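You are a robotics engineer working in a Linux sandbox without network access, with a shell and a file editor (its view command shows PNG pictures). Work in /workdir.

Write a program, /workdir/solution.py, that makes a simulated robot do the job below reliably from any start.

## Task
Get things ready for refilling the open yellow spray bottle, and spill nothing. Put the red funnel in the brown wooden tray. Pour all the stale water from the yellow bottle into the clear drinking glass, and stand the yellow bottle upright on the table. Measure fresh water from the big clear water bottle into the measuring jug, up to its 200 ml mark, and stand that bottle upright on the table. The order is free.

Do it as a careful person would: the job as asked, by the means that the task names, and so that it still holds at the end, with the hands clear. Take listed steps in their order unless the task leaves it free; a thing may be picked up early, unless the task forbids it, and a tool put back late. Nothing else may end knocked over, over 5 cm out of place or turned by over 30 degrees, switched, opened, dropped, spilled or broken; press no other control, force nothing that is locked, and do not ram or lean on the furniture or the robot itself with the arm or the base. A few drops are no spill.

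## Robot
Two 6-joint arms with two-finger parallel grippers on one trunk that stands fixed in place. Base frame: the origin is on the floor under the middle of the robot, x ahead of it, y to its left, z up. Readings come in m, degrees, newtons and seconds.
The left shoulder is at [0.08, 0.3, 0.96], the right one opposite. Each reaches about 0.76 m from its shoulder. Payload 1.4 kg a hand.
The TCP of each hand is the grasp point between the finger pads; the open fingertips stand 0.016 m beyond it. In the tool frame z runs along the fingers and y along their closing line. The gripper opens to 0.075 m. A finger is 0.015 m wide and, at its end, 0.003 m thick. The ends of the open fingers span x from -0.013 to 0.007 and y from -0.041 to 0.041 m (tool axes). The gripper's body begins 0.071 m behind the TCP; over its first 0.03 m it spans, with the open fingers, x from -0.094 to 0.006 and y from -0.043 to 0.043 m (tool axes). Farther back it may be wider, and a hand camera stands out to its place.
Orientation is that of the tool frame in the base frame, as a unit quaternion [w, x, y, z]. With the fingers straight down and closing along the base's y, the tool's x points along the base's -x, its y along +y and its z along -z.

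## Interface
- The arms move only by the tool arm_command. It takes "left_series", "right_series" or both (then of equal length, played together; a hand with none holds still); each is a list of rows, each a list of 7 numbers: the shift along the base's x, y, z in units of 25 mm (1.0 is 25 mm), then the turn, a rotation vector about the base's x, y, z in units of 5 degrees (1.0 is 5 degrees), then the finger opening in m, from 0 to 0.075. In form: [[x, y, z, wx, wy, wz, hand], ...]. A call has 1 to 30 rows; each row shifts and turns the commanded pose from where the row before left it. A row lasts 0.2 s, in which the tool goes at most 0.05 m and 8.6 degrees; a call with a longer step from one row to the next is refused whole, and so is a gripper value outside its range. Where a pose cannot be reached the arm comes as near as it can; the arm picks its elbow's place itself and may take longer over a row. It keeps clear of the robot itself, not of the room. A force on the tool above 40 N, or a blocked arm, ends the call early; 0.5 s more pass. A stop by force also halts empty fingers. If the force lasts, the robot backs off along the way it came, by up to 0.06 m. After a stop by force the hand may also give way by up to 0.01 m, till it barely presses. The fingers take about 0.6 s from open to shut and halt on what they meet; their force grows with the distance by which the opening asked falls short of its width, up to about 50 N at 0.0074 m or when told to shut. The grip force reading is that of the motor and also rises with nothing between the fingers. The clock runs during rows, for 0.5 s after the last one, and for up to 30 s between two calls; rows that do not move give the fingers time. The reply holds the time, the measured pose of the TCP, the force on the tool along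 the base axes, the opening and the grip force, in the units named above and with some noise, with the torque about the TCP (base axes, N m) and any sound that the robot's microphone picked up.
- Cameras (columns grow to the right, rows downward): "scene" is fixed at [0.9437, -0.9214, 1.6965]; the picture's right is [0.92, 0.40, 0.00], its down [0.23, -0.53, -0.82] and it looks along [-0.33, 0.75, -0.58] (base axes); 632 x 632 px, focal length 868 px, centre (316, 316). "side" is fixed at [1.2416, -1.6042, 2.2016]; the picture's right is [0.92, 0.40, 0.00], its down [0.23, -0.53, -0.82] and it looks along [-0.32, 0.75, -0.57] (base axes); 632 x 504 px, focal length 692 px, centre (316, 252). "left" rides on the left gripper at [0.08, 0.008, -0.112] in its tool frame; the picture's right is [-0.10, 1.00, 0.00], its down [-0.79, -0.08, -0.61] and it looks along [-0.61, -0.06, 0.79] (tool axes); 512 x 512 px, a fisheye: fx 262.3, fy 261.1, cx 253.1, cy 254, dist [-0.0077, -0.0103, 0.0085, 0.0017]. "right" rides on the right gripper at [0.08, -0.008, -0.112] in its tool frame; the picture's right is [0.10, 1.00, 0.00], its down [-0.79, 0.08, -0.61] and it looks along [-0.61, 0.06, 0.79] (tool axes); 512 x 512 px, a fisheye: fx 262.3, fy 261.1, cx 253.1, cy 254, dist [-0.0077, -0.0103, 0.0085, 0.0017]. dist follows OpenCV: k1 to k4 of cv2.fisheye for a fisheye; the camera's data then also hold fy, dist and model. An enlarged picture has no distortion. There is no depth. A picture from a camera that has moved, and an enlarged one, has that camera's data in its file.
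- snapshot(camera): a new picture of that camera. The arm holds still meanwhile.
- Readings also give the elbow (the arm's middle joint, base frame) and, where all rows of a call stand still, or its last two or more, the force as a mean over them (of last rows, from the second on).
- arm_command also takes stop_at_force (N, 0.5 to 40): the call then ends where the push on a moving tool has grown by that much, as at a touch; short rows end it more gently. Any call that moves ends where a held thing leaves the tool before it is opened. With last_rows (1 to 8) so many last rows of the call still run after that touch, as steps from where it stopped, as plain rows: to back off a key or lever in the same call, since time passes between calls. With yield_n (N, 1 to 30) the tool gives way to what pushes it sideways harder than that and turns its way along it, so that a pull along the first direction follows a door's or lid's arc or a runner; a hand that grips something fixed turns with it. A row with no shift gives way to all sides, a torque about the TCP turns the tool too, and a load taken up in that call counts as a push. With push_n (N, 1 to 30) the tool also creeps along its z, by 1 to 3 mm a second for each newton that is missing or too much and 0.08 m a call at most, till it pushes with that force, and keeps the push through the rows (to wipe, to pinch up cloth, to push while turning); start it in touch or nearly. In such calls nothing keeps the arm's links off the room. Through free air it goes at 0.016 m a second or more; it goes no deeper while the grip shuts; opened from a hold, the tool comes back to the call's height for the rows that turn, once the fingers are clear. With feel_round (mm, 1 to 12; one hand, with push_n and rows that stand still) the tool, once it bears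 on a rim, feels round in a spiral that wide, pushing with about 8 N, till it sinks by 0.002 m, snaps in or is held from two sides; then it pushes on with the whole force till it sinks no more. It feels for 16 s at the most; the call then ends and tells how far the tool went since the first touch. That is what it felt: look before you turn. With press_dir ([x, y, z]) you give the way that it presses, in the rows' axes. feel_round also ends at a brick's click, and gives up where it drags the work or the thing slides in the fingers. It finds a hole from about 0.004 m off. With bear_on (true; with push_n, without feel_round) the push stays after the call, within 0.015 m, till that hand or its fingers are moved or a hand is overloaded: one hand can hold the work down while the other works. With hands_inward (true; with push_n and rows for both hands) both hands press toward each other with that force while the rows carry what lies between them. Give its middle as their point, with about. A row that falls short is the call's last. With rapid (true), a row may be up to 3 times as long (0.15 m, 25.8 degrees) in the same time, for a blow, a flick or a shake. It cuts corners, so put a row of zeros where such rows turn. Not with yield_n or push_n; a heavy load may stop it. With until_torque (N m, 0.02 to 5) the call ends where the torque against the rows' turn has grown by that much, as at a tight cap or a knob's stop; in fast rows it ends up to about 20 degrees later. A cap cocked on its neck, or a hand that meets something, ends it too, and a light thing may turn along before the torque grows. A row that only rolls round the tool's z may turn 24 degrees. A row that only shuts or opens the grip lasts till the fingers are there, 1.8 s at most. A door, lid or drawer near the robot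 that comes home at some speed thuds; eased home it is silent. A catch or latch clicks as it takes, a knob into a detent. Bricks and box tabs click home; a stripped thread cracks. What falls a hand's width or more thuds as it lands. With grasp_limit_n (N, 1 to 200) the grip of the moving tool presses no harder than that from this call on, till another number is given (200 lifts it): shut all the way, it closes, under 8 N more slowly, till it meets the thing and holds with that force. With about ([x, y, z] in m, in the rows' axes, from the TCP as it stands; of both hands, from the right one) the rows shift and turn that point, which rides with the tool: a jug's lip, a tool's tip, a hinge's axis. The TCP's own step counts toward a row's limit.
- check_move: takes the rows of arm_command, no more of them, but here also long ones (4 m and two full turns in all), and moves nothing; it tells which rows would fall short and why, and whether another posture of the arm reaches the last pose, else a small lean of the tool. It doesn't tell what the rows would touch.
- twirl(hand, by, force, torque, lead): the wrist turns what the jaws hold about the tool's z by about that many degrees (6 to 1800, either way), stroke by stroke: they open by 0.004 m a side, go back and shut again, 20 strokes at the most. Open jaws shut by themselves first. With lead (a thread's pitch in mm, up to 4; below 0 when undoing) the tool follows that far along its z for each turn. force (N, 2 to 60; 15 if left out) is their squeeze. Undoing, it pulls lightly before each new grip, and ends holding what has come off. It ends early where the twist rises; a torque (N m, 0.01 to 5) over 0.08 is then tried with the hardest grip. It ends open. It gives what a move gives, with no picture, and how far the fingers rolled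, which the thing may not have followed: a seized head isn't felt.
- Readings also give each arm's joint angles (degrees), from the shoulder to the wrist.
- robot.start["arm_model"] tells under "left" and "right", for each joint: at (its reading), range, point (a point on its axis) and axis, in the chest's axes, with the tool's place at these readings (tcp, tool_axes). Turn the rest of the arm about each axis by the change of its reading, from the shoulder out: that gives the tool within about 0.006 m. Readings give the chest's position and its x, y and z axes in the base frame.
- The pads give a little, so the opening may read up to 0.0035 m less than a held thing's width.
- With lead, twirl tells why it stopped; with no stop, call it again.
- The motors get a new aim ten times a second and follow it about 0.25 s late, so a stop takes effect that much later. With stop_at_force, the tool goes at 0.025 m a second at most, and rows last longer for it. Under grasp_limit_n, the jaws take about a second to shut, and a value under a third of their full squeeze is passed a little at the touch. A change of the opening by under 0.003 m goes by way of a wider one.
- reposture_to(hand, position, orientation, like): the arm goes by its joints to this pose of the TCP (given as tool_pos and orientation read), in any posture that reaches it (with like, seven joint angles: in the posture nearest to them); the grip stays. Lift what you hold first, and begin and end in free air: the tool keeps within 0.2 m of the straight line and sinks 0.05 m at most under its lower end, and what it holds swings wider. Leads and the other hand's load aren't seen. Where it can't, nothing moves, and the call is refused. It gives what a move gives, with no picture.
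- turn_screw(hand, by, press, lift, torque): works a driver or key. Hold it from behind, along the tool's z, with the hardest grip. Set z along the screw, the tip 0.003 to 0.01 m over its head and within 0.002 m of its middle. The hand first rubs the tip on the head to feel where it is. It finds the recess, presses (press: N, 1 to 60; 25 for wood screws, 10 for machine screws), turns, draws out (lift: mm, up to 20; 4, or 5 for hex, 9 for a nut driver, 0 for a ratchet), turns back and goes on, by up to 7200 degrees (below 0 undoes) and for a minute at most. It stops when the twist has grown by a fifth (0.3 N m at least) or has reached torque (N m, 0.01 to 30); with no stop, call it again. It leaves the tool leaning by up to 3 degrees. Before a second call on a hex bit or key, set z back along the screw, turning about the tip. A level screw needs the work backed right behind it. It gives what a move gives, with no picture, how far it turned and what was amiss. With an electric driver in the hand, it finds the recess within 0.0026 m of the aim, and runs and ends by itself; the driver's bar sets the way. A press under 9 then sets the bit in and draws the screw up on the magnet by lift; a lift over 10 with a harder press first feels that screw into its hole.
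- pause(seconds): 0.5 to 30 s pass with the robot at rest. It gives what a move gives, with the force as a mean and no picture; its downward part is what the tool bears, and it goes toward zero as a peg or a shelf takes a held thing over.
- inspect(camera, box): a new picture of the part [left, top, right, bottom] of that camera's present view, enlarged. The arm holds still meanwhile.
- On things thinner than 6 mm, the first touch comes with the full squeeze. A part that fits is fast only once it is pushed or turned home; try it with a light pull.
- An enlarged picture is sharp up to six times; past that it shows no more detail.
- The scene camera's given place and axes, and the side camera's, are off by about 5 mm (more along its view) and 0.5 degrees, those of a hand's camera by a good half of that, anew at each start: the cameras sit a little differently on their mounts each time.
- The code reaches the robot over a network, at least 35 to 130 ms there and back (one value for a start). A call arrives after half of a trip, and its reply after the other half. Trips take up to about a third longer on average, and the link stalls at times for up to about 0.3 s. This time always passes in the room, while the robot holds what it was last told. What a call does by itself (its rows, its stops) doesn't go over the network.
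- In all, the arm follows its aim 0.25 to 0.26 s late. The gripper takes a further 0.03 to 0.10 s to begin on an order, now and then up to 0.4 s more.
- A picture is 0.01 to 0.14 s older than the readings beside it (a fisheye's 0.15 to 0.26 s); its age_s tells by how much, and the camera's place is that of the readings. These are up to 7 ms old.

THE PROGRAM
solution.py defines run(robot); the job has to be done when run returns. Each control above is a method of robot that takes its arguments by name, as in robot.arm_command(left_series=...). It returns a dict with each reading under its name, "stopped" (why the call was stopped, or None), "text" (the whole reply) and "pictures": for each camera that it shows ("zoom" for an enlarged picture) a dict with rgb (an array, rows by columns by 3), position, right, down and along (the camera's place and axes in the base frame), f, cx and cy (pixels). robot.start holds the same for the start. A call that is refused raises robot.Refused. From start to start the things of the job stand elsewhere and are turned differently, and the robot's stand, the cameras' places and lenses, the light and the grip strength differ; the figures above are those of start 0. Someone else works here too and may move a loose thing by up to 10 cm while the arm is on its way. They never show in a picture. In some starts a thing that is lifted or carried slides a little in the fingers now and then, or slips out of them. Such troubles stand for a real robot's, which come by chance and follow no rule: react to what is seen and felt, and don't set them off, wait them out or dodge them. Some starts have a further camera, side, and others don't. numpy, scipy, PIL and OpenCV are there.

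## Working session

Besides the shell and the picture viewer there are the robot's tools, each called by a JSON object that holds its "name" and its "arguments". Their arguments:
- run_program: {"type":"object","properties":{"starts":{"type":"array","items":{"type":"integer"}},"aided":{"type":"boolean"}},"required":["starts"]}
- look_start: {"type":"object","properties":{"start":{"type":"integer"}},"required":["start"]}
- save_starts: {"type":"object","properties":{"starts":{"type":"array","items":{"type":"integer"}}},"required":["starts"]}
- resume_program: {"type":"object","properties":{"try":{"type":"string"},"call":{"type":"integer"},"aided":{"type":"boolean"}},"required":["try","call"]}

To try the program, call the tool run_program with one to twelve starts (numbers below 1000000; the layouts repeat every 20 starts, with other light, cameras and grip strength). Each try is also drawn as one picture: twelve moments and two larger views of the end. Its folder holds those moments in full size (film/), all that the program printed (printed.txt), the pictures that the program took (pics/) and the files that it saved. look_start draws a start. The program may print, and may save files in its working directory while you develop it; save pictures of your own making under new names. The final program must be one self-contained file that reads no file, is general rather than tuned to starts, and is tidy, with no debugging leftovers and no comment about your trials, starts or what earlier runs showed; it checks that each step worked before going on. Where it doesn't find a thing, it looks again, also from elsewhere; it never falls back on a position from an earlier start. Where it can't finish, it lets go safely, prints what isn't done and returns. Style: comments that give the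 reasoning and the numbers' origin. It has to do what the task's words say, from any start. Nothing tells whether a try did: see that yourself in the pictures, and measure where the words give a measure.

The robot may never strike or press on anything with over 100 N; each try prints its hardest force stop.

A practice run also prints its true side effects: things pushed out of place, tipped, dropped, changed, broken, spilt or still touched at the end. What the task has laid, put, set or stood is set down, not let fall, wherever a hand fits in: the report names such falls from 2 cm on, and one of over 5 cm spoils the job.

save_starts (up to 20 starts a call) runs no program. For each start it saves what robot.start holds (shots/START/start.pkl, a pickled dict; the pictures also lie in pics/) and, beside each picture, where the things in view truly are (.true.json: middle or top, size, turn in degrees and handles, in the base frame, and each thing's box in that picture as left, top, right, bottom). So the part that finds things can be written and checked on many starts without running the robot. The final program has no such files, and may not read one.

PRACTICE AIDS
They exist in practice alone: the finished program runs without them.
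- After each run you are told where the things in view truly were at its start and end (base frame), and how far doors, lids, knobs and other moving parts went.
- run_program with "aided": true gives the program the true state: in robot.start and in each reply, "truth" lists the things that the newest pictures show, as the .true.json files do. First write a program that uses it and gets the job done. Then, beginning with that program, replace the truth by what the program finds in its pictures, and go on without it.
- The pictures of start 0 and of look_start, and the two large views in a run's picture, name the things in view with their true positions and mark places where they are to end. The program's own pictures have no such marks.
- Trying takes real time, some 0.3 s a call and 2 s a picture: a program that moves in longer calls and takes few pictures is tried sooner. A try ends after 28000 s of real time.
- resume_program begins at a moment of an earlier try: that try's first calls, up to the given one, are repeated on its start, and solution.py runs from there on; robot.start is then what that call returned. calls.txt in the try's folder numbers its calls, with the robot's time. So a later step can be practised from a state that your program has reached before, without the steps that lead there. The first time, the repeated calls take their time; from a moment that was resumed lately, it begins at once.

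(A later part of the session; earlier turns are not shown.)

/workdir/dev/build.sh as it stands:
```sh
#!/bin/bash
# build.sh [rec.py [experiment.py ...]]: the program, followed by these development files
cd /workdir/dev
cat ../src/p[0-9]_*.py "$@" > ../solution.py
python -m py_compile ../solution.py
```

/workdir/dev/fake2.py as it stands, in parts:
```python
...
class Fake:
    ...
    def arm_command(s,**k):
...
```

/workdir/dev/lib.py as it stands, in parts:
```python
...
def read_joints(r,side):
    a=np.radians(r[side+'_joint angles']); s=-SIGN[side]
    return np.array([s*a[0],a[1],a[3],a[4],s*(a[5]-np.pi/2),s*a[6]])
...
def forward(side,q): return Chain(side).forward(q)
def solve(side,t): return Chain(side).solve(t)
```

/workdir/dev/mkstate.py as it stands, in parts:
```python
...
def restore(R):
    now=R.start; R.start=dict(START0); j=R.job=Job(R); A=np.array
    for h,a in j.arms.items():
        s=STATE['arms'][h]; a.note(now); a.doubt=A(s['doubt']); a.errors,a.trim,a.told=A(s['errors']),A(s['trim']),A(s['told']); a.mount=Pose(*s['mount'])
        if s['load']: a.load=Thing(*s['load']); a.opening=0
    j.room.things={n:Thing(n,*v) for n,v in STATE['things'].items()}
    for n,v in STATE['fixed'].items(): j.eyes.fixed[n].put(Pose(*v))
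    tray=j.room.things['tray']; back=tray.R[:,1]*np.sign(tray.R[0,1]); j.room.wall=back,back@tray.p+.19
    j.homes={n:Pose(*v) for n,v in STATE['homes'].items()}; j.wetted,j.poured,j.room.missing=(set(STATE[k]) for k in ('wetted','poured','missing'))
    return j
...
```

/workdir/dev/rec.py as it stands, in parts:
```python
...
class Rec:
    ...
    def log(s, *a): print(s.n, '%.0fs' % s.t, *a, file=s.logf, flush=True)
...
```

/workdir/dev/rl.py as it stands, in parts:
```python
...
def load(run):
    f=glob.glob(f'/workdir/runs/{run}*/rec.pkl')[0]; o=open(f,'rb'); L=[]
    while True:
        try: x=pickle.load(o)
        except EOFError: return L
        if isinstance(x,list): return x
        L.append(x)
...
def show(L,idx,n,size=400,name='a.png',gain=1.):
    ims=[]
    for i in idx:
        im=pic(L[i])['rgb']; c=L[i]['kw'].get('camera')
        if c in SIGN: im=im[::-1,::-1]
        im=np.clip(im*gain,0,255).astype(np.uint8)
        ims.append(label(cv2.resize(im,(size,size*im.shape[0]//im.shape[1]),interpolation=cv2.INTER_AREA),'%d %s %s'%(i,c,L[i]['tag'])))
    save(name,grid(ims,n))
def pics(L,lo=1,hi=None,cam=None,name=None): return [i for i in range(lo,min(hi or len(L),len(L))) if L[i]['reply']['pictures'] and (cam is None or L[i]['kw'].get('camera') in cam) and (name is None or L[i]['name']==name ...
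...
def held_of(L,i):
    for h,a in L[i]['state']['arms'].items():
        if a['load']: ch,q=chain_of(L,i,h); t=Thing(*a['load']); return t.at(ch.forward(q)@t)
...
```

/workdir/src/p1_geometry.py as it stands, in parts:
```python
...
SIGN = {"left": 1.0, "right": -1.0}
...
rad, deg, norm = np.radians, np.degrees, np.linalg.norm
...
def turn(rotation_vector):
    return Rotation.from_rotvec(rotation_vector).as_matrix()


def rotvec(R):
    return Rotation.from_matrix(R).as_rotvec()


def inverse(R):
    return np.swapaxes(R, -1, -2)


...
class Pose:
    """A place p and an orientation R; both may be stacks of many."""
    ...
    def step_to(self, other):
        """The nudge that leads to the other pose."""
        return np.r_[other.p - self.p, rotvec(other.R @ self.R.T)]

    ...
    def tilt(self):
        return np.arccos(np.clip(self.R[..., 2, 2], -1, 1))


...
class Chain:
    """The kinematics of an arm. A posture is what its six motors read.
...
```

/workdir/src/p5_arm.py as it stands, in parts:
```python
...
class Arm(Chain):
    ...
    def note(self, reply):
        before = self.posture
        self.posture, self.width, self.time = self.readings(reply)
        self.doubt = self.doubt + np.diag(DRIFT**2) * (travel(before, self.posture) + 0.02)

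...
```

View /workdir/view/a.png

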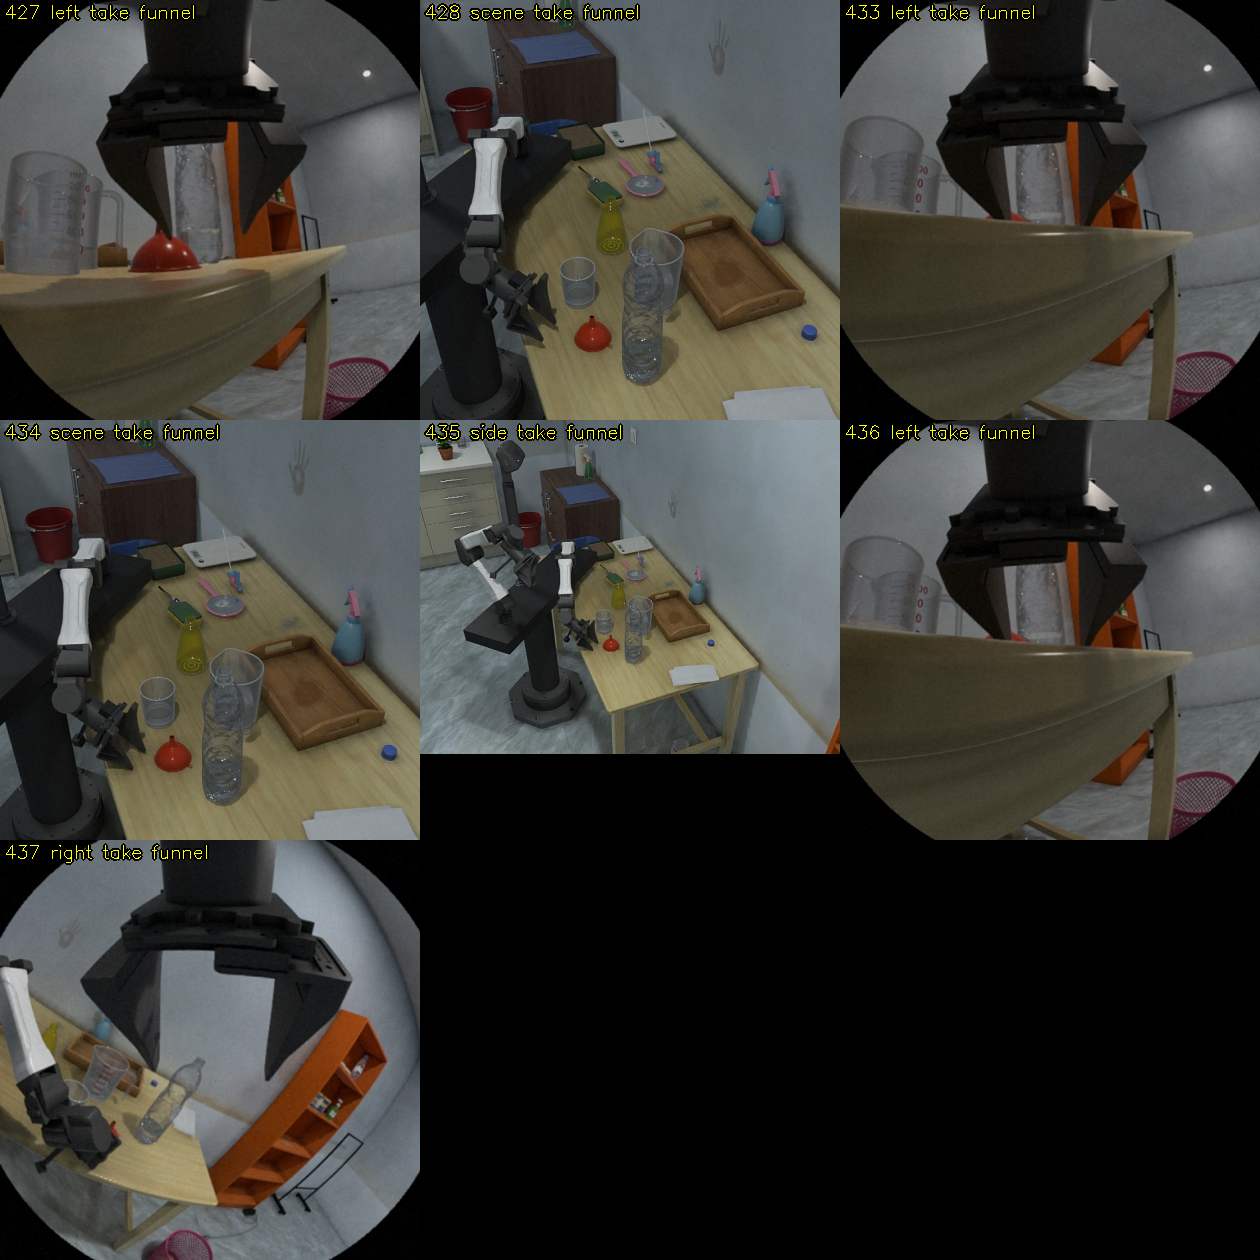

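```bash
cd /workdir/dev; export OMP_NUM_THREADS=1; python - <<'E'
from rl import *
np.set_printoptions(precision=1,suppress=True,linewidth=200)
for run in ['011_start3','011_start4','011_start6','011_start8','011_start0']:
    L=load(run); k=0; print(run)
    for i,e in enumerate(L[:-1]):
        r=e['reply']
        for h in SIGN:
            ld=e['state'] and e['state']['arms'][h]['load']
            if ld and ld[0]=='big bottle' and h+'_series' in e['kw'] and not e['tag'].startswith(('trickle')) and k<(14 if run[-1] in '34' else 9):
                k+=1; q=read_joints(r,h); s=L[i+1]['state']['arms'][h]; c=Chain(h); d=c.forward(q).step_to(c.forward(s['told']))
                print(' ',i,e['tag'][:4],len(e['kw'][h+'_series']),deg(q).round().astype(int),'lag',deg(s['told']-q),'%.0f mm %.1f deg'%(norm(d[:3])*1e3,deg(norm(d[3:]))),'trim',deg(s['trim']),'tilt %.0f'%deg(held_of(L,i+1).tilt()))
L=load('011_start7')
show(L,pics(L,254,301),4,330)
E
```

```text
011_start3
  235 take 3 [-60  35 116 -62  -6   2] lag [ 0.1 -1.2 -0.8  1.   0.   0.3] 14 mm 1.0 deg trim [ 0.1 -0.8 -0.7  0.8  0.   0.2] tilt 1
  236 take 3 [-60  32 116 -55  -6   2] lag [ 0.1 -1.8 -1.3 -2.8 -0.1  0.5] 39 mm 5.8 deg trim [ 0.1 -1.5 -1.1 -1.7 -0.1  0.4] tilt 5
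  237 take 4 [-60  30 115 -52  -6   2] lag [ 0.1 -2.4 -2.  -5.3 -0.1  0.4] 62 mm 9.7 deg trim [ 0.1 -2.1 -1.7 -4.  -0.1  0.4] tilt 5
  238 take 4 [-60  27 114 -51  -6   3] lag [ 0.1 -2.6 -2.2 -5.2 -0.   0.3] 65 mm 9.9 deg trim [ 0.1 -2.4 -2.1 -4.  -0.   0.3] tilt 2
  243 pour 4 [-60  27 116 -49  -9  -5] lag [ 0.1 -2.5 -1.2 -4.7 -0.3 -0.5] 53 mm 8.5 deg trim [ 0.1 -2.1 -1.1 -3.9 -0.2 -0.3] tilt 6
  245 pour 5 [-58  25 118 -49 -12 -17] lag [ 0.1 -2.5 -1.  -6.1 -0.5 -1.4] 58 mm 10.0 deg trim [ 0.1 -2.4 -1.1 -4.  -0.4 -1.1] tilt 17
  247 pour 13 [-55  19 126 -46 -25 -55] lag [ 0.2 -2.5 -1.1 -5.8 -0.3 -3.5] 57 mm 11.3 deg trim [ 0.1 -2.5 -1.1 -4.  -0.3 -2.8] tilt 52
  257 pour 3 [-54  19 126 -46 -24 -57] lag [ 0.2 -2.2 -1.  -6.4  0.7 -3.6] 57 mm 11.7 deg trim [ 0.2 -2.3 -1.  -4.   0.4 -3.4] tilt 53
  258 pour 6 [-54  21 127 -50 -22 -66] lag [-0.1 -1.  -1.2 -7.   0.4 -4. ] 51 mm 11.3 deg trim [ 0.  -1.4 -1.1 -4.   0.4 -3.8] tilt 63
  259 pour 6 [-54  25 128 -53 -21 -76] lag [-0.1 -1.1 -1.2 -7.2  0.8 -3.8] 52 mm 11.4 deg trim [-0.  -1.2 -1.1 -4.   0.7 -3.8] tilt 72
  260 pour 6 [-54  26 128 -56 -19 -85] lag [-0.  -1.  -1.2 -7.1  0.3 -3.4] 50 mm 10.8 deg trim [-0.  -1.  -1.2 -4.   0.4 -3.5] tilt 82
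  265 pour 2 [-54  26 128 -55 -19 -86] lag [-0.2 -0.9 -2.2 -6.3 -0.1 -3.4] 54 mm 10.9 deg trim [-0.1 -0.9 -1.9 -4.   0.1 -3.4] tilt 83
  266 pour 2 [-54  26 128 -56 -19 -86] lag [-0.2 -1.2 -2.2 -6.1 -0.5 -3.3] 56 mm 10.9 deg trim [-0.2 -1.1 -2.1 -4.  -0.3 -3.3] tilt 83
  267 pour 2 [-54  26 127 -55 -19 -86] lag [-0.2 -1.4 -2.1 -6.3 -0.2 -3.2] 57 mm 11.2 deg trim [-0.2 -1.3 -2.1 -4.  -0.3 -3.2] tilt 83
011_start4
  232 take 3 [-48  42 102 -54  -1  -3] lag [ 0.1 -1.5 -0.6  1.4 -0.  -0.1] 15 mm 0.7 deg trim [ 0.2 -0.9 -0.6  1.2  0.  -0.1] tilt 1
  233 take 4 [-48  39 102 -47  -1  -3] lag [ 0.1 -2.6 -1.3 -2.  -0.1  0.1] 46 mm 5.8 deg trim [ 0.1 -2.1 -1.1 -1.  -0.1  0. ] tilt 5
  234 take 5 [-48  36 101 -43  -1  -3] lag [-0.  -3.2 -2.2 -4.4 -0.2  0.4] 70 mm 9.8 deg trim [-0.  -2.9 -1.9 -3.4 -0.1  0.3] tilt 6
  241 pour 4 [-48  36 104 -42  -1  -8] lag [ 0.2 -2.7 -0.8 -4.6 -0.4 -0.5] 54 mm 8.1 deg trim [ 0.1 -2.3 -0.9 -3.7 -0.3 -0.3] tilt 10
  243 pour 6 [-46  32 110 -46  -3 -20] lag [ 0.3 -2.8 -0.8 -5.6 -0.2 -1.4] 59 mm 9.4 deg trim [ 0.3 -2.6 -0.8 -4.  -0.2 -1.1] tilt 18
  245 pour 13 [-40  22 129 -54  -6 -57] lag [ 0.2 -2.7 -1.  -5.8  0.5 -3.5] 59 mm 10.4 deg trim [ 0.2 -2.7 -1.  -4.   0.3 -2.8] tilt 52
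  258 pour 3 [-41  21 129 -55  -7 -59] lag [-0.2 -2.6 -1.2 -5.6  0.1 -3.6] 58 mm 10.5 deg trim [-0.1 -2.6 -1.1 -4.   0.2 -3.4] tilt 54
  259 pour 6 [-42  22 130 -57  -8 -69] lag [ 0.  -1.2 -1.1 -5.8  0.6 -3.8] 46 mm 9.4 deg trim [-0.  -1.6 -1.1 -4.   0.4 -3.7] tilt 64
  260 pour 6 [-42  25 130 -58  -6 -78] lag [-0.  -1.1 -1.  -6.   0.5 -3.7] 46 mm 9.3 deg trim [-0.  -1.3 -1.  -4.   0.5 -3.7] tilt 73
  261 pour 6 [-42  26 130 -59  -5 -88] lag [ 0.1 -1.3 -1.  -5.8  0.8 -3. ] 45 mm 8.8 deg trim [ 0.1 -1.3 -1.  -4.   0.7 -3.2] tilt 83
  269 pour 2 [-42  26 130 -58  -4 -89] lag [ 0.3 -1.6 -1.  -5.6  0.8 -3.2] 48 mm 9.0 deg trim [ 0.2 -1.5 -1.  -4.   0.8 -3.2] tilt 84
  270 pour 2 [-42  26 130 -58  -4 -90] lag [ 0.3 -1.9 -1.  -5.5  0.8 -3. ] 50 mm 9.1 deg trim [ 0.3 -1.8 -1.  -4.   0.8 -3.1] tilt 84
  271 pour 2 [-42  26 130 -58  -4 -90] lag [ 0.4 -2.1 -1.  -5.6  0.7 -2.8] 52 mm 9.3 deg trim [ 0.4 -2.  -1.  -4.   0.7 -2.9] tilt 84
  272 pour 2 [-41  26 130 -58  -4 -90] lag [ 0.3 -2.3 -1.  -5.4  0.7 -2.7] 53 mm 9.3 deg trim [ 0.3 -2.2 -1.  -4.   0.7 -2.8] tilt 84
011_start6
  252 take 3 [-54  32 122 -60  -2   0] lag [ 0.3 -1.1 -0.6  0.4 -0.1  0.2] 14 mm 1.4 deg trim [ 0.3 -0.7 -0.5  0.4 -0.1  0.1] tilt 2
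  253 take 3 [-54  29 122 -54  -2   0] lag [ 0.2 -2.  -1.3 -2.4 -0.2  0.5] 39 mm 5.7 deg trim [ 0.3 -1.6 -1.1 -1.5 -0.1  0.4] tilt 5
  254 take 4 [-54  26 122 -50  -2   1] lag [ 0.3 -2.4 -1.8 -4.8 -0.1  0.2] 57 mm 9.0 deg trim [ 0.3 -2.1 -1.6 -3.8 -0.1  0.3] tilt 5
  255 take 4 [-54  24 120 -49  -2   1] lag [ 0.2 -2.4 -2.  -5.1 -0.   0.2] 60 mm 9.5 deg trim [ 0.2 -2.3 -1.9 -4.  -0.1  0.2] tilt 2
  260 pour 5 [-52  24 121 -47  -3  -8] lag [ 0.3 -1.9 -1.  -4.6 -0.2 -0.8] 45 mm 7.6 deg trim [ 0.2 -1.6 -1.  -3.8 -0.1 -0.5] tilt 7
  262 pour 4 [-50  23 122 -47  -4 -16] lag [ 0.4 -2.4 -1.  -5.7 -0.  -1.2] 55 mm 9.3 deg trim [ 0.3 -2.2 -1.  -4.  -0.1 -1. ] tilt 15
  264 pour 14 [-37  21 126 -44  -9 -54] lag [ 0.4 -2.3 -1.3 -5.   0.4 -3.4] 54 mm 9.7 deg trim [ 0.4 -2.3 -1.2 -4.   0.3 -2.7] tilt 52
  282 pour 3 [-36  20 126 -42  -7 -58] lag [ 0.4 -2.2 -2.2 -5.   1.  -3.6] 60 mm 10.4 deg trim [ 0.4 -2.2 -1.9 -4.   0.8 -3.3] tilt 54
  283 pour 6 [-36  22 126 -46  -5 -67] lag [ 0.3 -1.2 -1.6 -6.   1.1 -3.8] 51 mm 9.9 deg trim [ 0.3 -1.5 -1.7 -4.   1.  -3.6] tilt 64
011_start8
  241 take 3 [-51  52  83 -45  -5  -5] lag [ 0.2 -0.6 -0.8  1.8  0.2 -0.3] 6 mm 0.5 deg trim [ 0.2 -0.1 -0.8  1.5  0.2 -0.3] tilt 0
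  242 take 3 [-51  51  83 -40  -5  -5] lag [ 0.1 -1.7 -1.3  0.   0.2 -0.5] 30 mm 3.0 deg trim [ 0.1 -1.2 -1.1  0.5  0.2 -0.4] tilt 3
  243 take 4 [-51  49  83 -36  -5  -5] lag [ 0.1 -2.7 -2.2 -3.3  0.2 -0.4] 63 mm 8.2 deg trim [ 0.1 -2.2 -1.9 -2.2  0.2 -0.4] tilt 6
  244 take 5 [-51  47  81 -34  -5  -6] lag [ 0.  -2.7 -2.4 -5.4  0.2 -0.1] 74 mm 10.4 deg trim [ 0.1 -2.6 -2.2 -4.   0.2 -0.2] tilt 4
  251 pour 6 [-46  41  91 -35   5 -17] lag [ 0.  -2.7 -1.  -4.6  0.3 -1.1] 58 mm 8.4 deg trim [ 0.  -2.3 -1.1 -3.8  0.2 -0.8] tilt 13
  253 pour 7 [-37  30 106 -39  21 -35] lag [ 0.2 -2.5 -0.6 -5.5  0.7 -2.9] 51 mm 7.9 deg trim [ 0.2 -2.4 -0.7 -4.   0.5 -2.3] tilt 32
  256 pour 6 [-31  23 117 -43  32 -48] lag [ 0.3 -2.3 -0.4 -4.1  1.  -3.5] 39 mm 5.8 deg trim [ 0.2 -2.4 -0.5 -4.   0.9 -3.1] tilt 46
  260 pour 4 [-28  19 123 -45  38 -55] lag [ 0.3 -1.9 -0.6 -3.4  0.9 -4.1] 33 mm 4.7 deg trim [ 0.3 -2.  -0.6 -3.5  0.9 -3.8] tilt 53
  268 pour 3 [-28  19 125 -47  38 -57] lag [ 0.2 -1.1 -0.6 -3.4  1.1 -3.9] 26 mm 4.2 deg trim [ 0.2 -1.4 -0.6 -3.5  1.  -3.9] tilt 54
011_start0
  229 take 3 [  8  37 113 -60   1   0] lag [-0.  -1.  -0.5  0.9 -0.1 -0.2] 10 mm 0.6 deg trim [-0.  -0.6 -0.5  0.8 -0.1 -0.3] tilt 1
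  230 take 3 [  8  35 113 -55   1   0] lag [-0.1 -1.9 -1.  -1.8 -0.1 -0.1] 35 mm 4.7 deg trim [-0.1 -1.5 -0.8 -1.  -0.1 -0.1] tilt 4
  231 take 4 [  8  32 113 -50   1   0] lag [-0.  -2.3 -2.  -4.8 -0.   0. ] 59 mm 9.1 deg trim [-0.  -2.  -1.7 -3.7 -0.1 -0. ] tilt 6
  232 take 4 [  8  30 112 -50   1   0] lag [-0.1 -2.6 -2.3 -4.9  0.   0.1] 65 mm 9.8 deg trim [-0.1 -2.4 -2.1 -4.  -0.   0.1] tilt 2
  236 pour 4 [ 10  30 112 -48   1  -6] lag [ 0.  -0.9 -1.7 -4.3 -0.2 -0.7] 41 mm 7.0 deg trim [-0.  -1.  -1.5 -3.6 -0.1 -0.5] tilt 8
  239 pour 4 [ 11  31 111 -48   1 -14] lag [ 0.2 -0.7 -2.3 -5.6 -0.  -1.3] 50 mm 8.7 deg trim [ 0.1 -0.8 -2.1 -4.  -0.1 -1.1] tilt 15
  242 pour 13 [ 22  35 106 -45   2 -52] lag [ 0.1 -1.  -2.1 -4.7  0.4 -3.6] 49 mm 8.5 deg trim [ 0.1 -0.9 -2.1 -4.   0.3 -2.9] tilt 53
  248 pour 2 [ 22  35 106 -45   2 -54] lag [ 0.2 -1.5 -2.  -4.4  0.9 -3.6] 53 mm 8.6 deg trim [ 0.2 -1.4 -2.  -4.   0.7 -3.4] tilt 54
  249 pour 6 [ 22  36 106 -46   3 -64] lag [-0.1 -0.9 -1.2 -5.8  0.8 -3.6] 45 mm 8.4 deg trim [-0.  -1.  -1.4 -4.   0.8 -3.5] tilt 64
```

View /workdir/view/a.png

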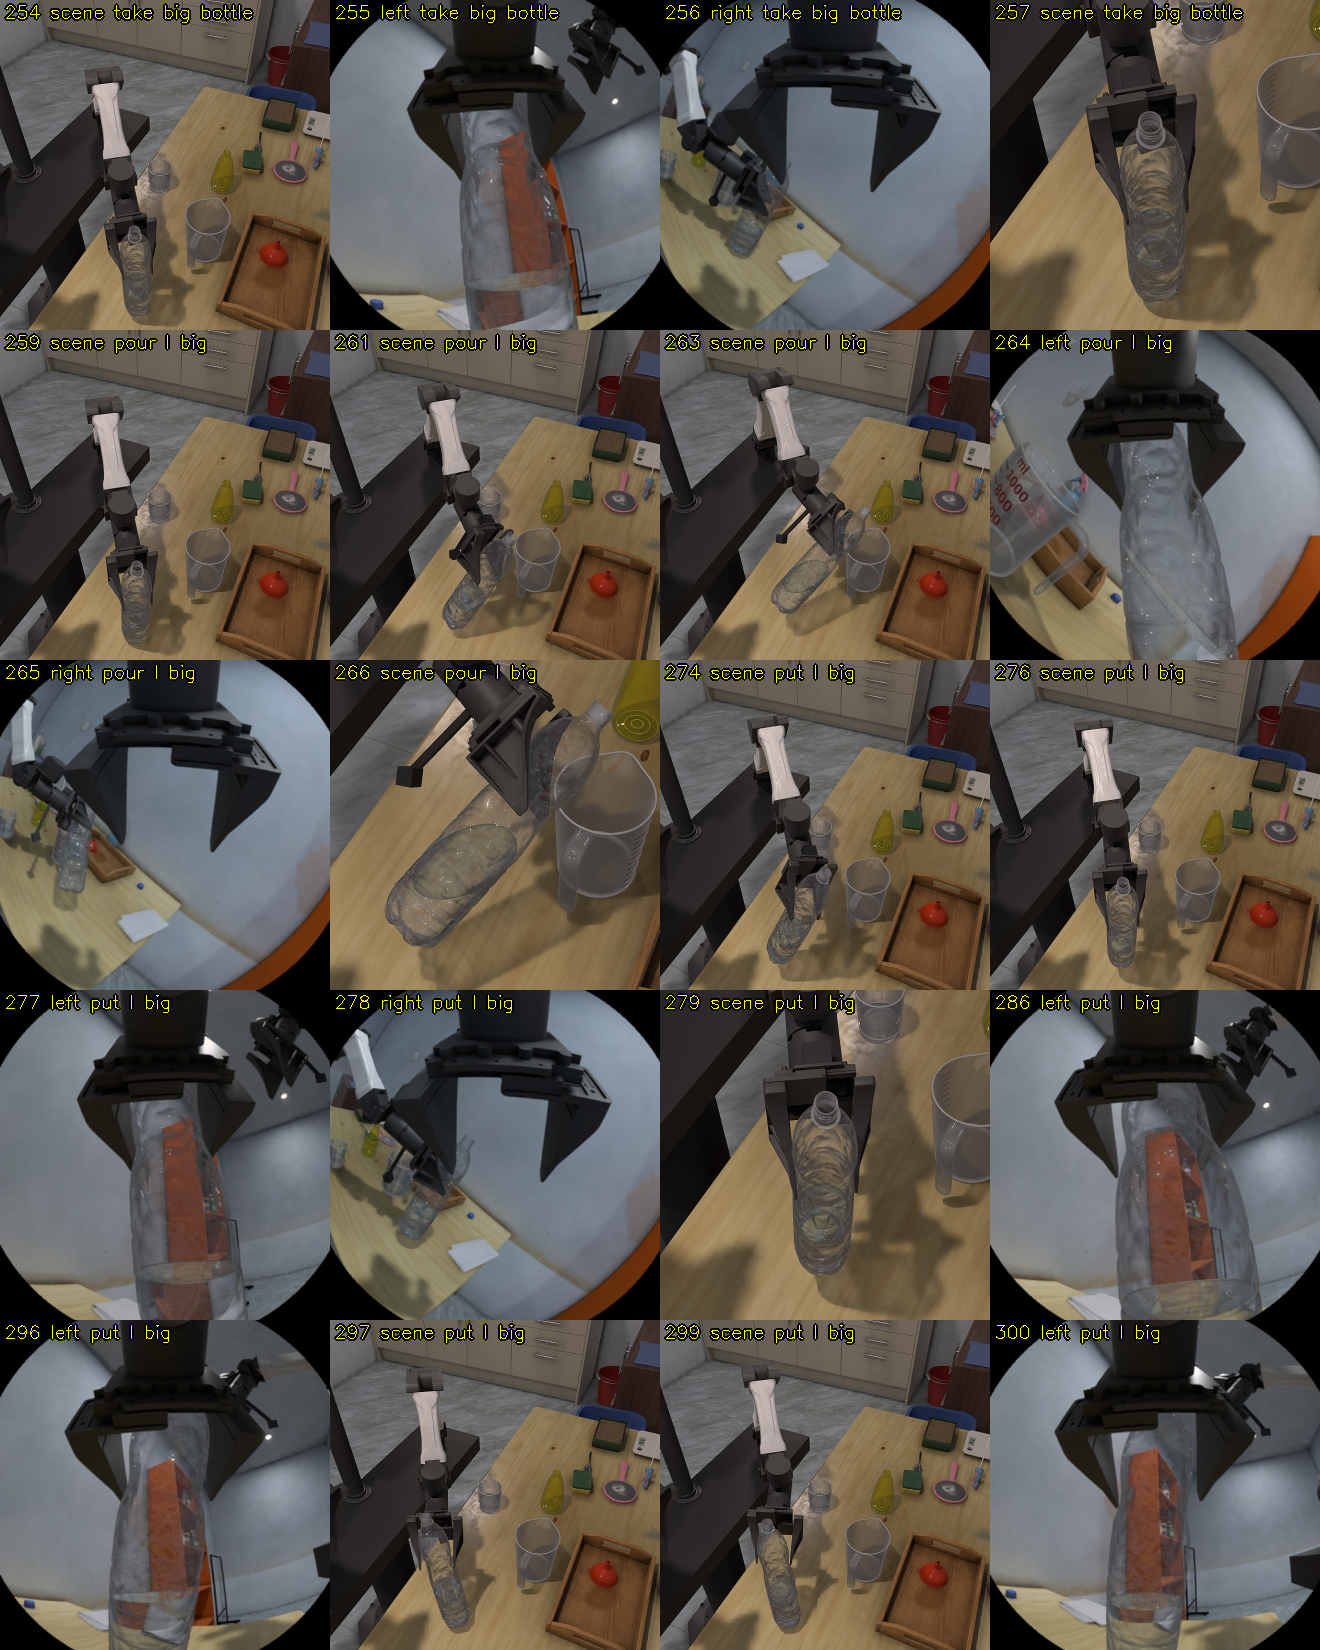

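```bash
cd /workdir/dev; export OMP_NUM_THREADS=1; python - <<'E'
from rl import *
np.set_printoptions(precision=1,suppress=True,linewidth=200)
L=load('011_start7'); c=Chain('left'); D=[]
for i in range(302,400):
    e=L[i]
    if 'left_series' in e['kw'] and not e['state']['arms']['left']['load']:
        a,b=c.forward(L[i+1]['state']['arms']['left']['told']),c.forward(read_joints(e['reply'],'left')); D.append(np.r_[(b.p-a.p)*1e3,deg(rotvec(a.R.T@b.R))])
D=np.array(D); print(np.median(D,0),D.std(0)); d=np.median(D,0)
t=c.forward(L[272]['state']['arms']['left']['told']); cmd=Pose(t.p+d[:3]/1e3,t.R@turn(rad(d[3:])))
print('cmd after stop',deg(c.solve(cmd)),cmd.p*1e3); old=c.forward(L[271]['state']['arms']['left']['told']); print('told',deg(c.solve(old)),old.p*1e3,'lag',old.step_to(cmd)*[1e3,1e3,1e3,57.3,57.3,57.3])
print(np.array(L[270]['kw']['left_series']).round(2).tolist()); print(L[269]['reply']['time'],L[270]['reply']['time'],L[270]['reply']['left_tool_pos'])
for run in ['011_start0','011_start6']:
    print(run)
    import subprocess; print(subprocess.getoutput("grep -B7 -A6 '!!' /workdir/runs/%s/log.txt | cut -c1-160"%run))
E
```

```text
[ 6.2 -8.3 47.3  8.  -1.6 -4.9] [2.  1.5 5.1 0.3 0.5 0.3]
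cmd after stop [-42.5  24.5 124.1 -51.5 -10.  -76.8] [456.5 -81.9 981.6]
told [-42.7  24.  123.2 -58.7  -9.5 -80.8] [ 458.1  -88.1 1026.9] lag [ -1.7   6.2 -45.3   9.2   4.2   0.5]
[[-0.01, -0.02, -0.06, -0.14, 0.1, -0.04, 0.0], [-0.03, -0.06, -0.16, -0.38, 0.28, -0.11, 0.0], [-0.04, -0.06, -0.19, -0.47, 0.35, -0.13, 0.0], [-0.03, -0.05, -0.16, -0.37, 0.28, -0.1, 0.0], [-0.01, -0.02, -0.06, -0.14, 0.11, -0.04, 0.0], [0.0, 0.0, 0.0, 0.0, 0.0, 0.0, 0.0]]
266.7 269.0 [0.4502, -0.0739, 0.9349]
011_start0
24 28s      hand l ok blur 4>1 [-3.5 -2.8 -6.2] d 2.9 0.3 f0.86/0.6 b0.76/0.8 j0.51/1.0 g0.96/0.4 t0.61/0.9
25 28s      hand r ok blur 4>3 [ 1.4 -0.5 -0. ] d 0.6 0.0 f0.78/1.0 y0.62/0.9 b0.82/1.0 j0.66/0.8 g0.83/1.0 t0.54/0.8
27 31s      hand l ok blur 3>1 [-3.5 -3.  -6.2] d 2.1 0.1 f0.90/1.0 b0.59/0.7 j0.33/1.0 g0.57/1.0 t0.29/0.8
30 32s      hand l ok blur 1>1 [-3.6 -3.1 -6.2] d 0.5 0.1 f0.90/1.0 b0.51/0.6 j0.33/0.9 g0.46/1.0 t0.35/0.8
32 33s      hand l ok blur 2>1 [-3.7 -3.1 -6.3] d 3.0 0.3 f0.87/1.0 b0.55/0.6 j0.30/1.0 g0.50/1.0 t0.31/0.8
36 37s      hand l ok blur 2>1 [-3.6 -3.1 -6.3] d 1.5 0.1 f0.91/1.0 b0.61/0.5 j0.32/0.9 g0.43/0.7 t0.29/0.8
41 42s      hand l ok blur 3>1 [-3.5 -3.1 -6.4] d 1.3 0.1 f0.91/1.0 b0.56/0.4 j0.29/0.9 g0.37/0.5 t0.38/0.7
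48 50s !! reach a pose is out of the left arm's reach
48 50s == clear_hands  wall 79
48 50s == put l fun wall 79
48 50s    way l 4 goal [-16  62  53  17 -30 -17] gap 48
51 54s      hand l ok blur 6>1 [-3.9 -3.1 -6.1] d 4.2 0.3 b0.73/0.8 j0.80/0.7 t0.59/0.6
52 54s      hand r ok blur 3>2 [ 1.4 -0.5  0. ] d 0.7 0.1 y0.52/1.0 b0.80/1.0 j0.68/0.9 g0.81/1.0 t0.54/0.8
58 63s      hand l ok blur 5>2 [-3.6 -3.3 -6.1] d 3.2 0.3 t0.78/0.5
011_start6
275 262s      hand l ok blur 1>1 [-3.3 -0.3 -0.9] d 0.2 0.1 j0.53/0.8 t0.50/1.0 f0.42/1.0
276 262s      hand r ok blur 3>2 [-1.7 -4.5  2.9] d 1.9 0.2 j0.53/0.8 g0.78/0.7 t0.56/1.0 f0.76/1.0
279 264s      hand l ok blur 1>1 [-3.3 -0.3 -0.9] d 0.1 0.0 j0.54/0.8 t0.51/1.0 f0.39/1.0
280 264s      hand r ok blur 3>2 [-2.  -4.8  2.6] d 2.8 0.2 j0.50/0.8 g0.76/0.6 t0.55/1.0 f0.78/1.0
287 273s      hand l ok blur 3>1 [-3.3  0.2 -0.8] d 0.8 0.3 j0.86/0.5 t0.49/0.5 y0.58/0.4
288 273s      hand r ok blur 3>2 [-2.5 -5.2  2.3] d 4.0 0.3 j0.46/0.9 g0.30/0.7 t0.62/0.9 f0.74/1.0 y0.15/0.8
288 273s      search gla 3 old 0.36/0.7 new 0.21 [ 76. -33.   0.]
288 273s !! review the glass is gone from its place
291 278s    way r 2 goal [-12 -36  98  67  -5 -45] gap 74
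294 283s      hand l ok blur 3>1 [-3.3  0.1 -0.5] d 0.8 0.3 j0.59/0.8 t0.51/1.0 f0.30/1.0
295 283s      hand r ok blur 3>2 [-2.5 -5.3  2.4] d 2.4 0.5 j0.36/0.7 g0.67/0.8 t0.58/0.9 f0.72/1.0 y0.75/0.2
295 283s      search gla 3 old 0.68/0.8 new 0.70 [-223.  169.    0.]
295 283s == pour l big wall 514
295 283s    way l 2 goal [-37  20 126 -43  -6 -59] gap 64
```

```bash
cd /workdir/dev; export OMP_NUM_THREADS=1; python mkstate.py 011_start7 269; cat > x4.py <<'E'
def exp(R):
    j=restore(R); a=j.arms['left']; c=Chain('left')
    def mv(goal,n,rest=1,tag=''):
        e=(1-np.cos(np.linspace(0,np.pi,n+1)[1:]))/2; Q=a.told+(goal-a.told)*np.append(e,np.ones(rest))[:,None]
        P=c.forward(np.vstack([a.told,Q])); rows=np.c_[np.diff(P.p,axis=0)/.025,deg(rotvec(P.R[1:]@inverse(P.R[:-1])))/5,np.zeros(len(Q))]
        r=R.arm_command(left_series=rows.tolist()); a.note(r); a.told=goal
        print(tag,n,rest,'t',r['time'],deg(a.posture),'lag',deg(goal-a.posture),r['stopped'] and r['stopped'][:18])
        if r['stopped']:
            p=c.forward(goal); x,y,z,w=Rotation.from_matrix(p.R).as_quat()
            try:
                r=R.reposture_to(hand='left',position=p.p.tolist(),orientation=[w,x,y,z],like=r['left_joint angles']); a.note(r); print('   repost t',r['time'],deg(a.posture),'lag',deg(goal-a.posture),r['stopped'] and r['stopped'][:60])
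            except R.Refused as e: print('refused',e)
    q=rad([-42.7,24,123.2,-58.7,-9.5,-80.8])
    mv(q,5,1,'same')
    q=rad([-52,20,112,-42,-5,-65]); mv(q,10,1,'up')
    for yaw in (-5,-20,-35):
        for n,rest in ((12,0),(12,3),(4,1)):
            mv(q+rad([0,0,0,3,yaw+5,0]),4,0,'down'); mv(q+rad([0,0,0,-5,yaw+5,0]),n,rest,'lift')
E
./build.sh rec.py state.py x4.py
```

```text
269 arm_command 266.7 ['stopped', 'text', 'time', 'left_tool_pos', 'left_orientation', 'left_ft_force', 'left_wrist_torque', 'left_gripper_width', 'left_gripper_force', 'left_joint angles', 'left_elbow', 'right_tool_pos', 'right_orientation', 'right_ft_force', 'right_wrist_torque', 'right_gripper_width', 'right_gripper_force', 'right_joint angles', 'right_elbow', "left joints allow a turn about the tool's z of", 'chest position', 'chest axes', 'truth', 'pictures']
```

{"name": "resume_program", "arguments": {"try": "011_start7", "call": 269, "aided": false}}

```text
start 7: the program crashed; ended at 267 s after 0 calls; force stops 0; side effects: water bottle tipped; water bottle broken; water bottle is still touched; picture: runs/012_start7/film.png
truly, at the start (base frame, m): funnel middle [0.281, 0.034, 0.782], turned 80.0 degrees; tray top [0.73, 0.04, 0.759], turned -90.0 degrees; yellow spray bottle middle [0.494, 0.303, 0.827], turned 17.0 degrees; tumbler middle [0.307, 0.217, 0.796], turned -13.0 degrees; pine table top [0.578, 0.25, 0.75], turned -90.0 degrees; big water bottle middle [0.451, -0.2, 0.908], turned -60.0 degrees; measuring jug middle [0.527, 0.033, 0.822], turned -93.0 degrees; sponge middle [0.56, 0.45, 0.766]; paper towel middle [0.629, -0.349, 0.757], its own corners [[0.542, -0.284, 0.754], [0.541, -0.286, 0.755], [0.735, -0.329, 0.757], [0.735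, -0.328, 0.756]], 54% lying open; paper towel middle [0.628, -0.347, 0.755], its own corners [[0.541, -0.283, 0.752], [0.541, -0.283, 0.753], [0.734, -0.326, 0.755], [0.734, -0.326, 0.755]], 54% lying open; paper towel middle [0.636, -0.333, 0.751], its own corners [[0.576, -0.271, 0.75], [0.576, -0.271, 0.751], [0.72, -0.311, 0.751], [0.72, -0.311, 0.75]], 54% lying open; paper towel middle [0.637, -0.335, 0.752], its own corners [[0.575, -0.273, 0.752], [0.575, -0.274, 0.752], [0.722, -0.313, 0.752], [0.722, -0.313, 0.751]], 55% lying open; paper towel middle [0.642, -0.346, 0.754], its own corners [[0.568, -0.28, 0.754], [0.568, -0.28, 0.755], [0.74, -0.327, 0.754], [0.74, -0.327, 0.753]], 54% lying open; paper towel middle [0.644, -0.344, 0.753], its own corners [[0.572, -0.275, 0.753], [0.572, -0.275, 0.753], [0.742, -0.33, 0.751], [0.742, -0.329, 0.75]], 54% lying open; teaspoon middle [0.555, 0.59, 0.757], turned -82.0 degrees; hand mirror middle [0.69, 0.53, 0.756], turned -86.0 degrees
truly, at the end (base frame, m): funnel middle [0.713, 0.1, 0.791], turned -176.0 degrees; tray top [0.73, 0.04, 0.759], turned -90.0 degrees; yellow spray bottle middle [0.498, 0.305, 0.827], turned 17.0 degrees; tumbler middle [0.307, 0.217, 0.796], turned -13.0 degrees; pine table top [0.578, 0.25, 0.75], turned -90.0 degrees; big water bottle middle [0.449, -0.091, 0.957], turned -29.0 degrees; measuring jug middle [0.527, 0.033, 0.822], turned -93.0 degrees; wooden tray middle [0.73, 0.04, 0.781], turned -90.0 degrees; paper towel middle [0.636, -0.333, 0.751], its own corners [[0.576, -0.271, 0.75], [0.576, -0.271, 0.751], [0.72, -0.311, 0.751], [0.72, -0.311, 0.75]], 54% lying open; paper towel middle [0.637, -0.335, 0.752], its own corners [[0.575, -0.273, 0.752], [0.575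, -0.274, 0.752], [0.722, -0.313, 0.752], [0.722, -0.313, 0.751]], 55% lying open; paper towel middle [0.628, -0.347, 0.755], its own corners [[0.541, -0.283, 0.752], [0.541, -0.283, 0.753], [0.734, -0.326, 0.755], [0.734, -0.326, 0.755]], 54% lying open; paper towel middle [0.629, -0.349, 0.757], its own corners [[0.542, -0.284, 0.754], [0.541, -0.286, 0.755], [0.735, -0.329, 0.757], [0.735, -0.328, 0.756]], 54% lying open; paper towel middle [0.644, -0.344, 0.753], its own corners [[0.572, -0.275, 0.753], [0.572, -0.275, 0.753], [0.742, -0.33, 0.751], [0.742, -0.329, 0.75]], 54% lying open; paper towel middle [0.642, -0.346, 0.754], its own corners [[0.568, -0.28, 0.754], [0.568, -0.28, 0.755], [0.74, -0.327, 0.754], [0.74, -0.327, 0.753]], 54% lying open; bottle cap middle [0.8, -0.2, 0.759], turned -90.0 degrees
truly, parts that move: blue sprayer nozzle turns from 0 (shut) to 180 (open) degrees: 180 at the start, 180 to 180 on the way, 180 at the end; blue sprayer trigger turns from 0 (shut) to 24 (open) degrees: -0 at the start, -0 to -0 on the way, -0 at the end; yellow sprayer nozzle turns from 0 (shut) to 180 (open) degrees: 180 at the start, 180 to 180 on the way, 180 at the end; yellow sprayer trigger turns from 0 (shut) to 24 (open) degrees: -0 at the start, -0 to -0 on the way, -0 at the end; kitchen scale tare button slides from 0 (shut) to 2 (open) mm: -0 at the start, -0 to -0 on the way, -0 at the end
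Traceback (most recent call last):
  File "solution.py", line 1780, in run
    R = Rec(robot); instrument(R)
  File "solution.py", line 1712, in __init__
    if int(robot.start['pictures']['scene']['rgb'].sum()) % 2: s.start = dict(s.start, pictures={k: p for k, p in s.start['pictures'].items() if k != 'side'})
           ~~~~~~~~~~~~~~~~~~~~~~~^^^^^^^^^
KeyError: 'scene'
```

```bash
cd /workdir/dev; sed -i "s/        if int(robot.start\['pictures'\]\['scene'\]/        if 'exp' not in globals() and int(robot.start['pictures']['scene']/" rec.py; sed -i "s/    for n,v in STATE\['fixed'\].items(): j.eyes.fixed\[n\].put(Pose(\*v))/    j.eyes.fixed={n:Pose(*v) for n,v in STATE['fixed'].items()}/" mkstate.py; python mkstate.py 011_start7 269 >/dev/null; ./build.sh rec.py state.py x4.py
```

```text
(no output)
```

{"name": "resume_program", "arguments": {"try": "011_start7", "call": 269, "aided": false}}

```text
start 7: the program ran to its end; ended at 325 s after 33 calls; force stops 0; side effects: water bottle tipped; water bottle broken; water bottle is still touched; picture: runs/013_start7/film.png
truly, at the start (base frame, m): funnel middle [0.281, 0.034, 0.782], turned 80.0 degrees; tray top [0.73, 0.04, 0.759], turned -90.0 degrees; yellow spray bottle middle [0.494, 0.303, 0.827], turned 17.0 degrees; tumbler middle [0.307, 0.217, 0.796], turned -13.0 degrees; pine table top [0.578, 0.25, 0.75], turned -90.0 degrees; big water bottle middle [0.451, -0.2, 0.908], turned -60.0 degrees; measuring jug middle [0.527, 0.033, 0.822], turned -93.0 degrees; sponge middle [0.56, 0.45, 0.766]; paper towel middle [0.629, -0.349, 0.757], its own corners [[0.542, -0.284, 0.754], [0.541, -0.286, 0.755], [0.735, -0.329, 0.757], [0.735, -0.328, 0.756]], 54% lying open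; paper towel middle [0.628, -0.347, 0.755], its own corners [[0.541, -0.283, 0.752], [0.541, -0.283, 0.753], [0.734, -0.326, 0.755], [0.734, -0.326, 0.755]], 54% lying open; paper towel middle [0.636, -0.333, 0.751], its own corners [[0.576, -0.271, 0.75], [0.576, -0.271, 0.751], [0.72, -0.311, 0.751], [0.72, -0.311, 0.75]], 54% lying open; paper towel middle [0.637, -0.335, 0.752], its own corners [[0.575, -0.273, 0.752], [0.575, -0.274, 0.752], [0.722, -0.313, 0.752], [0.722, -0.313, 0.751]], 55% lying open; paper towel middle [0.642, -0.346, 0.754], its own corners [[0.568, -0.28, 0.754], [0.568, -0.28, 0.755], [0.74, -0.327, 0.754], [0.74, -0.327, 0.753]], 54% lying open; paper towel middle [0.644, -0.344, 0.753], its own corners [[0.572, -0.275, 0.753], [0.572, -0.275, 0.753], [0.742, -0.33, 0.751], [0.742, -0.329, 0.75]], 54% lying open; teaspoon middle [0.555, 0.59, 0.757], turned -82.0 degrees; hand mirror middle [0.69, 0.53, 0.756], turned -86.0 degrees
truly, at the end (base frame, m): funnel middle [0.713, 0.1, 0.791], turned -176.0 degrees; tray top [0.73, 0.04, 0.759], turned -90.0 degrees; yellow spray bottle middle [0.498, 0.305, 0.827], turned 17.0 degrees; tumbler middle [0.307, 0.217, 0.796], turned -13.0 degrees; pine table top [0.578, 0.25, 0.75], turned -90.0 degrees; big water bottle middle [0.45, -0.122, 0.978], turned -17.0 degrees; measuring jug middle [0.527, 0.033, 0.822], turned -93.0 degrees; wooden tray middle [0.73, 0.04, 0.781], turned -90.0 degrees; paper towel middle [0.636, -0.333, 0.751], its own corners [[0.576, -0.271, 0.75], [0.576, -0.271, 0.751], [0.72, -0.311, 0.751], [0.72, -0.311, 0.75]], 54% lying open; paper towel middle [0.637, -0.335, 0.752], its own corners [[0.575, -0.273, 0.752], [0.575, -0.274, 0.752], [0.722, -0.313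, 0.752], [0.722, -0.313, 0.751]], 55% lying open; paper towel middle [0.628, -0.347, 0.755], its own corners [[0.541, -0.283, 0.752], [0.541, -0.283, 0.753], [0.734, -0.326, 0.755], [0.734, -0.326, 0.755]], 54% lying open; paper towel middle [0.629, -0.349, 0.757], its own corners [[0.542, -0.284, 0.754], [0.541, -0.286, 0.755], [0.735, -0.329, 0.757], [0.735, -0.328, 0.756]], 54% lying open; paper towel middle [0.642, -0.346, 0.754], its own corners [[0.568, -0.28, 0.754], [0.568, -0.28, 0.755], [0.74, -0.327, 0.754], [0.74, -0.327, 0.753]], 54% lying open; paper towel middle [0.644, -0.344, 0.753], its own corners [[0.572, -0.275, 0.753], [0.572, -0.275, 0.753], [0.742, -0.33, 0.751], [0.742, -0.329, 0.75]], 54% lying open; bottle cap middle [0.8, -0.2, 0.759], turned -90.0 degrees
-51.8  22.4 114.  -34.1  -5.6 -61.7] lag [-0.2 -2.4 -2.  -4.9  0.6 -3.3] None
lift 4 1 t 287.8 [-51.9  23.3 114.7 -34.7  -5.9 -58.5] lag [ -0.1  -3.3  -2.7 -12.3   0.9  -6.5] stopped in row 5 (
   repost t 288.6 [-51.8  22.8 114.2 -40.8  -5.7 -61.3] lag [-0.2 -2.8 -2.2 -6.2  0.7 -3.7] None
down 4 0 t 290.0 [-51.9  22.7 114.  -33.6 -20.3 -61.6] lag [-0.1 -2.7 -2.  -5.4  0.3 -3.4] None
lift 12 0 t 293.4 [-52.   23.3 114.6 -33.6 -20.6 -58.6] lag [  0.   -3.3  -2.6 -13.4   0.6  -6.4] stopped in row 12 
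   repost t 294.2 [-52.   22.9 114.2 -40.1 -20.4 -61.5] lag [ 0.  -2.9 -2.2 -6.9  0.4 -3.5] None
down 4 0 t 295.7 [-52.   22.5 114.2 -33.8 -20.5 -61.7] lag [ 0.  -2.5 -2.2 -5.2  0.5 -3.3] None
lift 12 3 t 299.7 [-52.   23.4 114.7 -33.3 -20.6 -58.7] lag [  0.   -3.4  -2.7 -13.7   0.6  -6.3] stopped in row 15 
   repost t 300.5 [-51.9  22.8 114.1 -39.9 -20.5 -61.5] lag [-0.1 -2.8 -2.1 -7.1  0.5 -3.5] None
down 4 0 t 301.9 [-52.   22.6 113.8 -33.7 -20.5 -61.8] lag [ 0.  -2.6 -1.8 -5.3  0.5 -3.2] None
lift 4 1 t 303.9 [-52.   23.6 114.7 -33.7 -20.6 -58.7] lag [  0.   -3.6  -2.7 -13.3   0.6  -6.3] stopped in row 5 (
   repost t 304.7 [-52.   23.  114.1 -40.2 -20.3 -61.3] lag [ 0.  -3.  -2.1 -6.8  0.3 -3.7] None
down 4 0 t 306.7 [-52.1  23.7 114.8 -27.1 -34.7 -59.2] lag [  0.1  -3.7  -2.8 -11.9  -0.3  -5.8] stopped in row 4 (
   repost t 307.5 [-52.   22.8 114.  -32.1 -34.9 -62. ] lag [ 0.  -2.8 -2.  -6.9 -0.1 -3. ] None
lift 12 0 t 311.0 [-51.9  23.5 114.8 -33.  -35.1 -58.9] lag [ -0.1  -3.5  -2.8 -14.    0.1  -6.1] stopped in row 12 
   repost t 311.9 [-52.   22.8 114.4 -40.3 -35.1 -61.4] lag [ 0.  -2.8 -2.4 -6.7  0.1 -3.6] None
down 4 0 t 313.7 [-52.   23.4 114.9 -26.8 -35.1 -59.2] lag [  0.   -3.4  -2.9 -12.2   0.1  -5.8] stopped in row 4 (
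   repost t 314.5 [-52.1  22.9 114.1 -32.4 -35.3 -61.8] lag [ 0.1 -2.9 -2.1 -6.6  0.3 -3.2] None
lift 12 3 t 318.6 [-52.   23.3 114.9 -33.2 -35.  -58.8] lag [  0.   -3.3  -2.9 -13.8   0.   -6.2] stopped in row 15 
   repost t 319.3 [-52.1  22.8 113.9 -39.7 -35.2 -62. ] lag [ 0.1 -2.8 -1.9 -7.3  0.2 -3. ] None
down 4 0 t 321.2 [-52.   23.7 114.7 -27.2 -35.  -59.3] lag [  0.   -3.7  -2.7 -11.8   0.   -5.7] stopped in row 4 (
   repost t 322.0 [-52.   22.9 114.2 -32.3 -35.3 -62.1] lag [ 0.  -2.9 -2.2 -6.7  0.3 -2.9] None
lift 4 1 t 324.0 [-52.   23.7 114.9 -33.1 -35.2 -59. ] lag [  0.   -3.7  -2.9 -13.9   0.2  -6. ] stopped in row 5 (
   repost t 324.8 [-52.   22.8 114.  -39.5 -35.  -61.6] lag [ 0.  -2.8 -2.  -7.5  0.  -3.4] None
```

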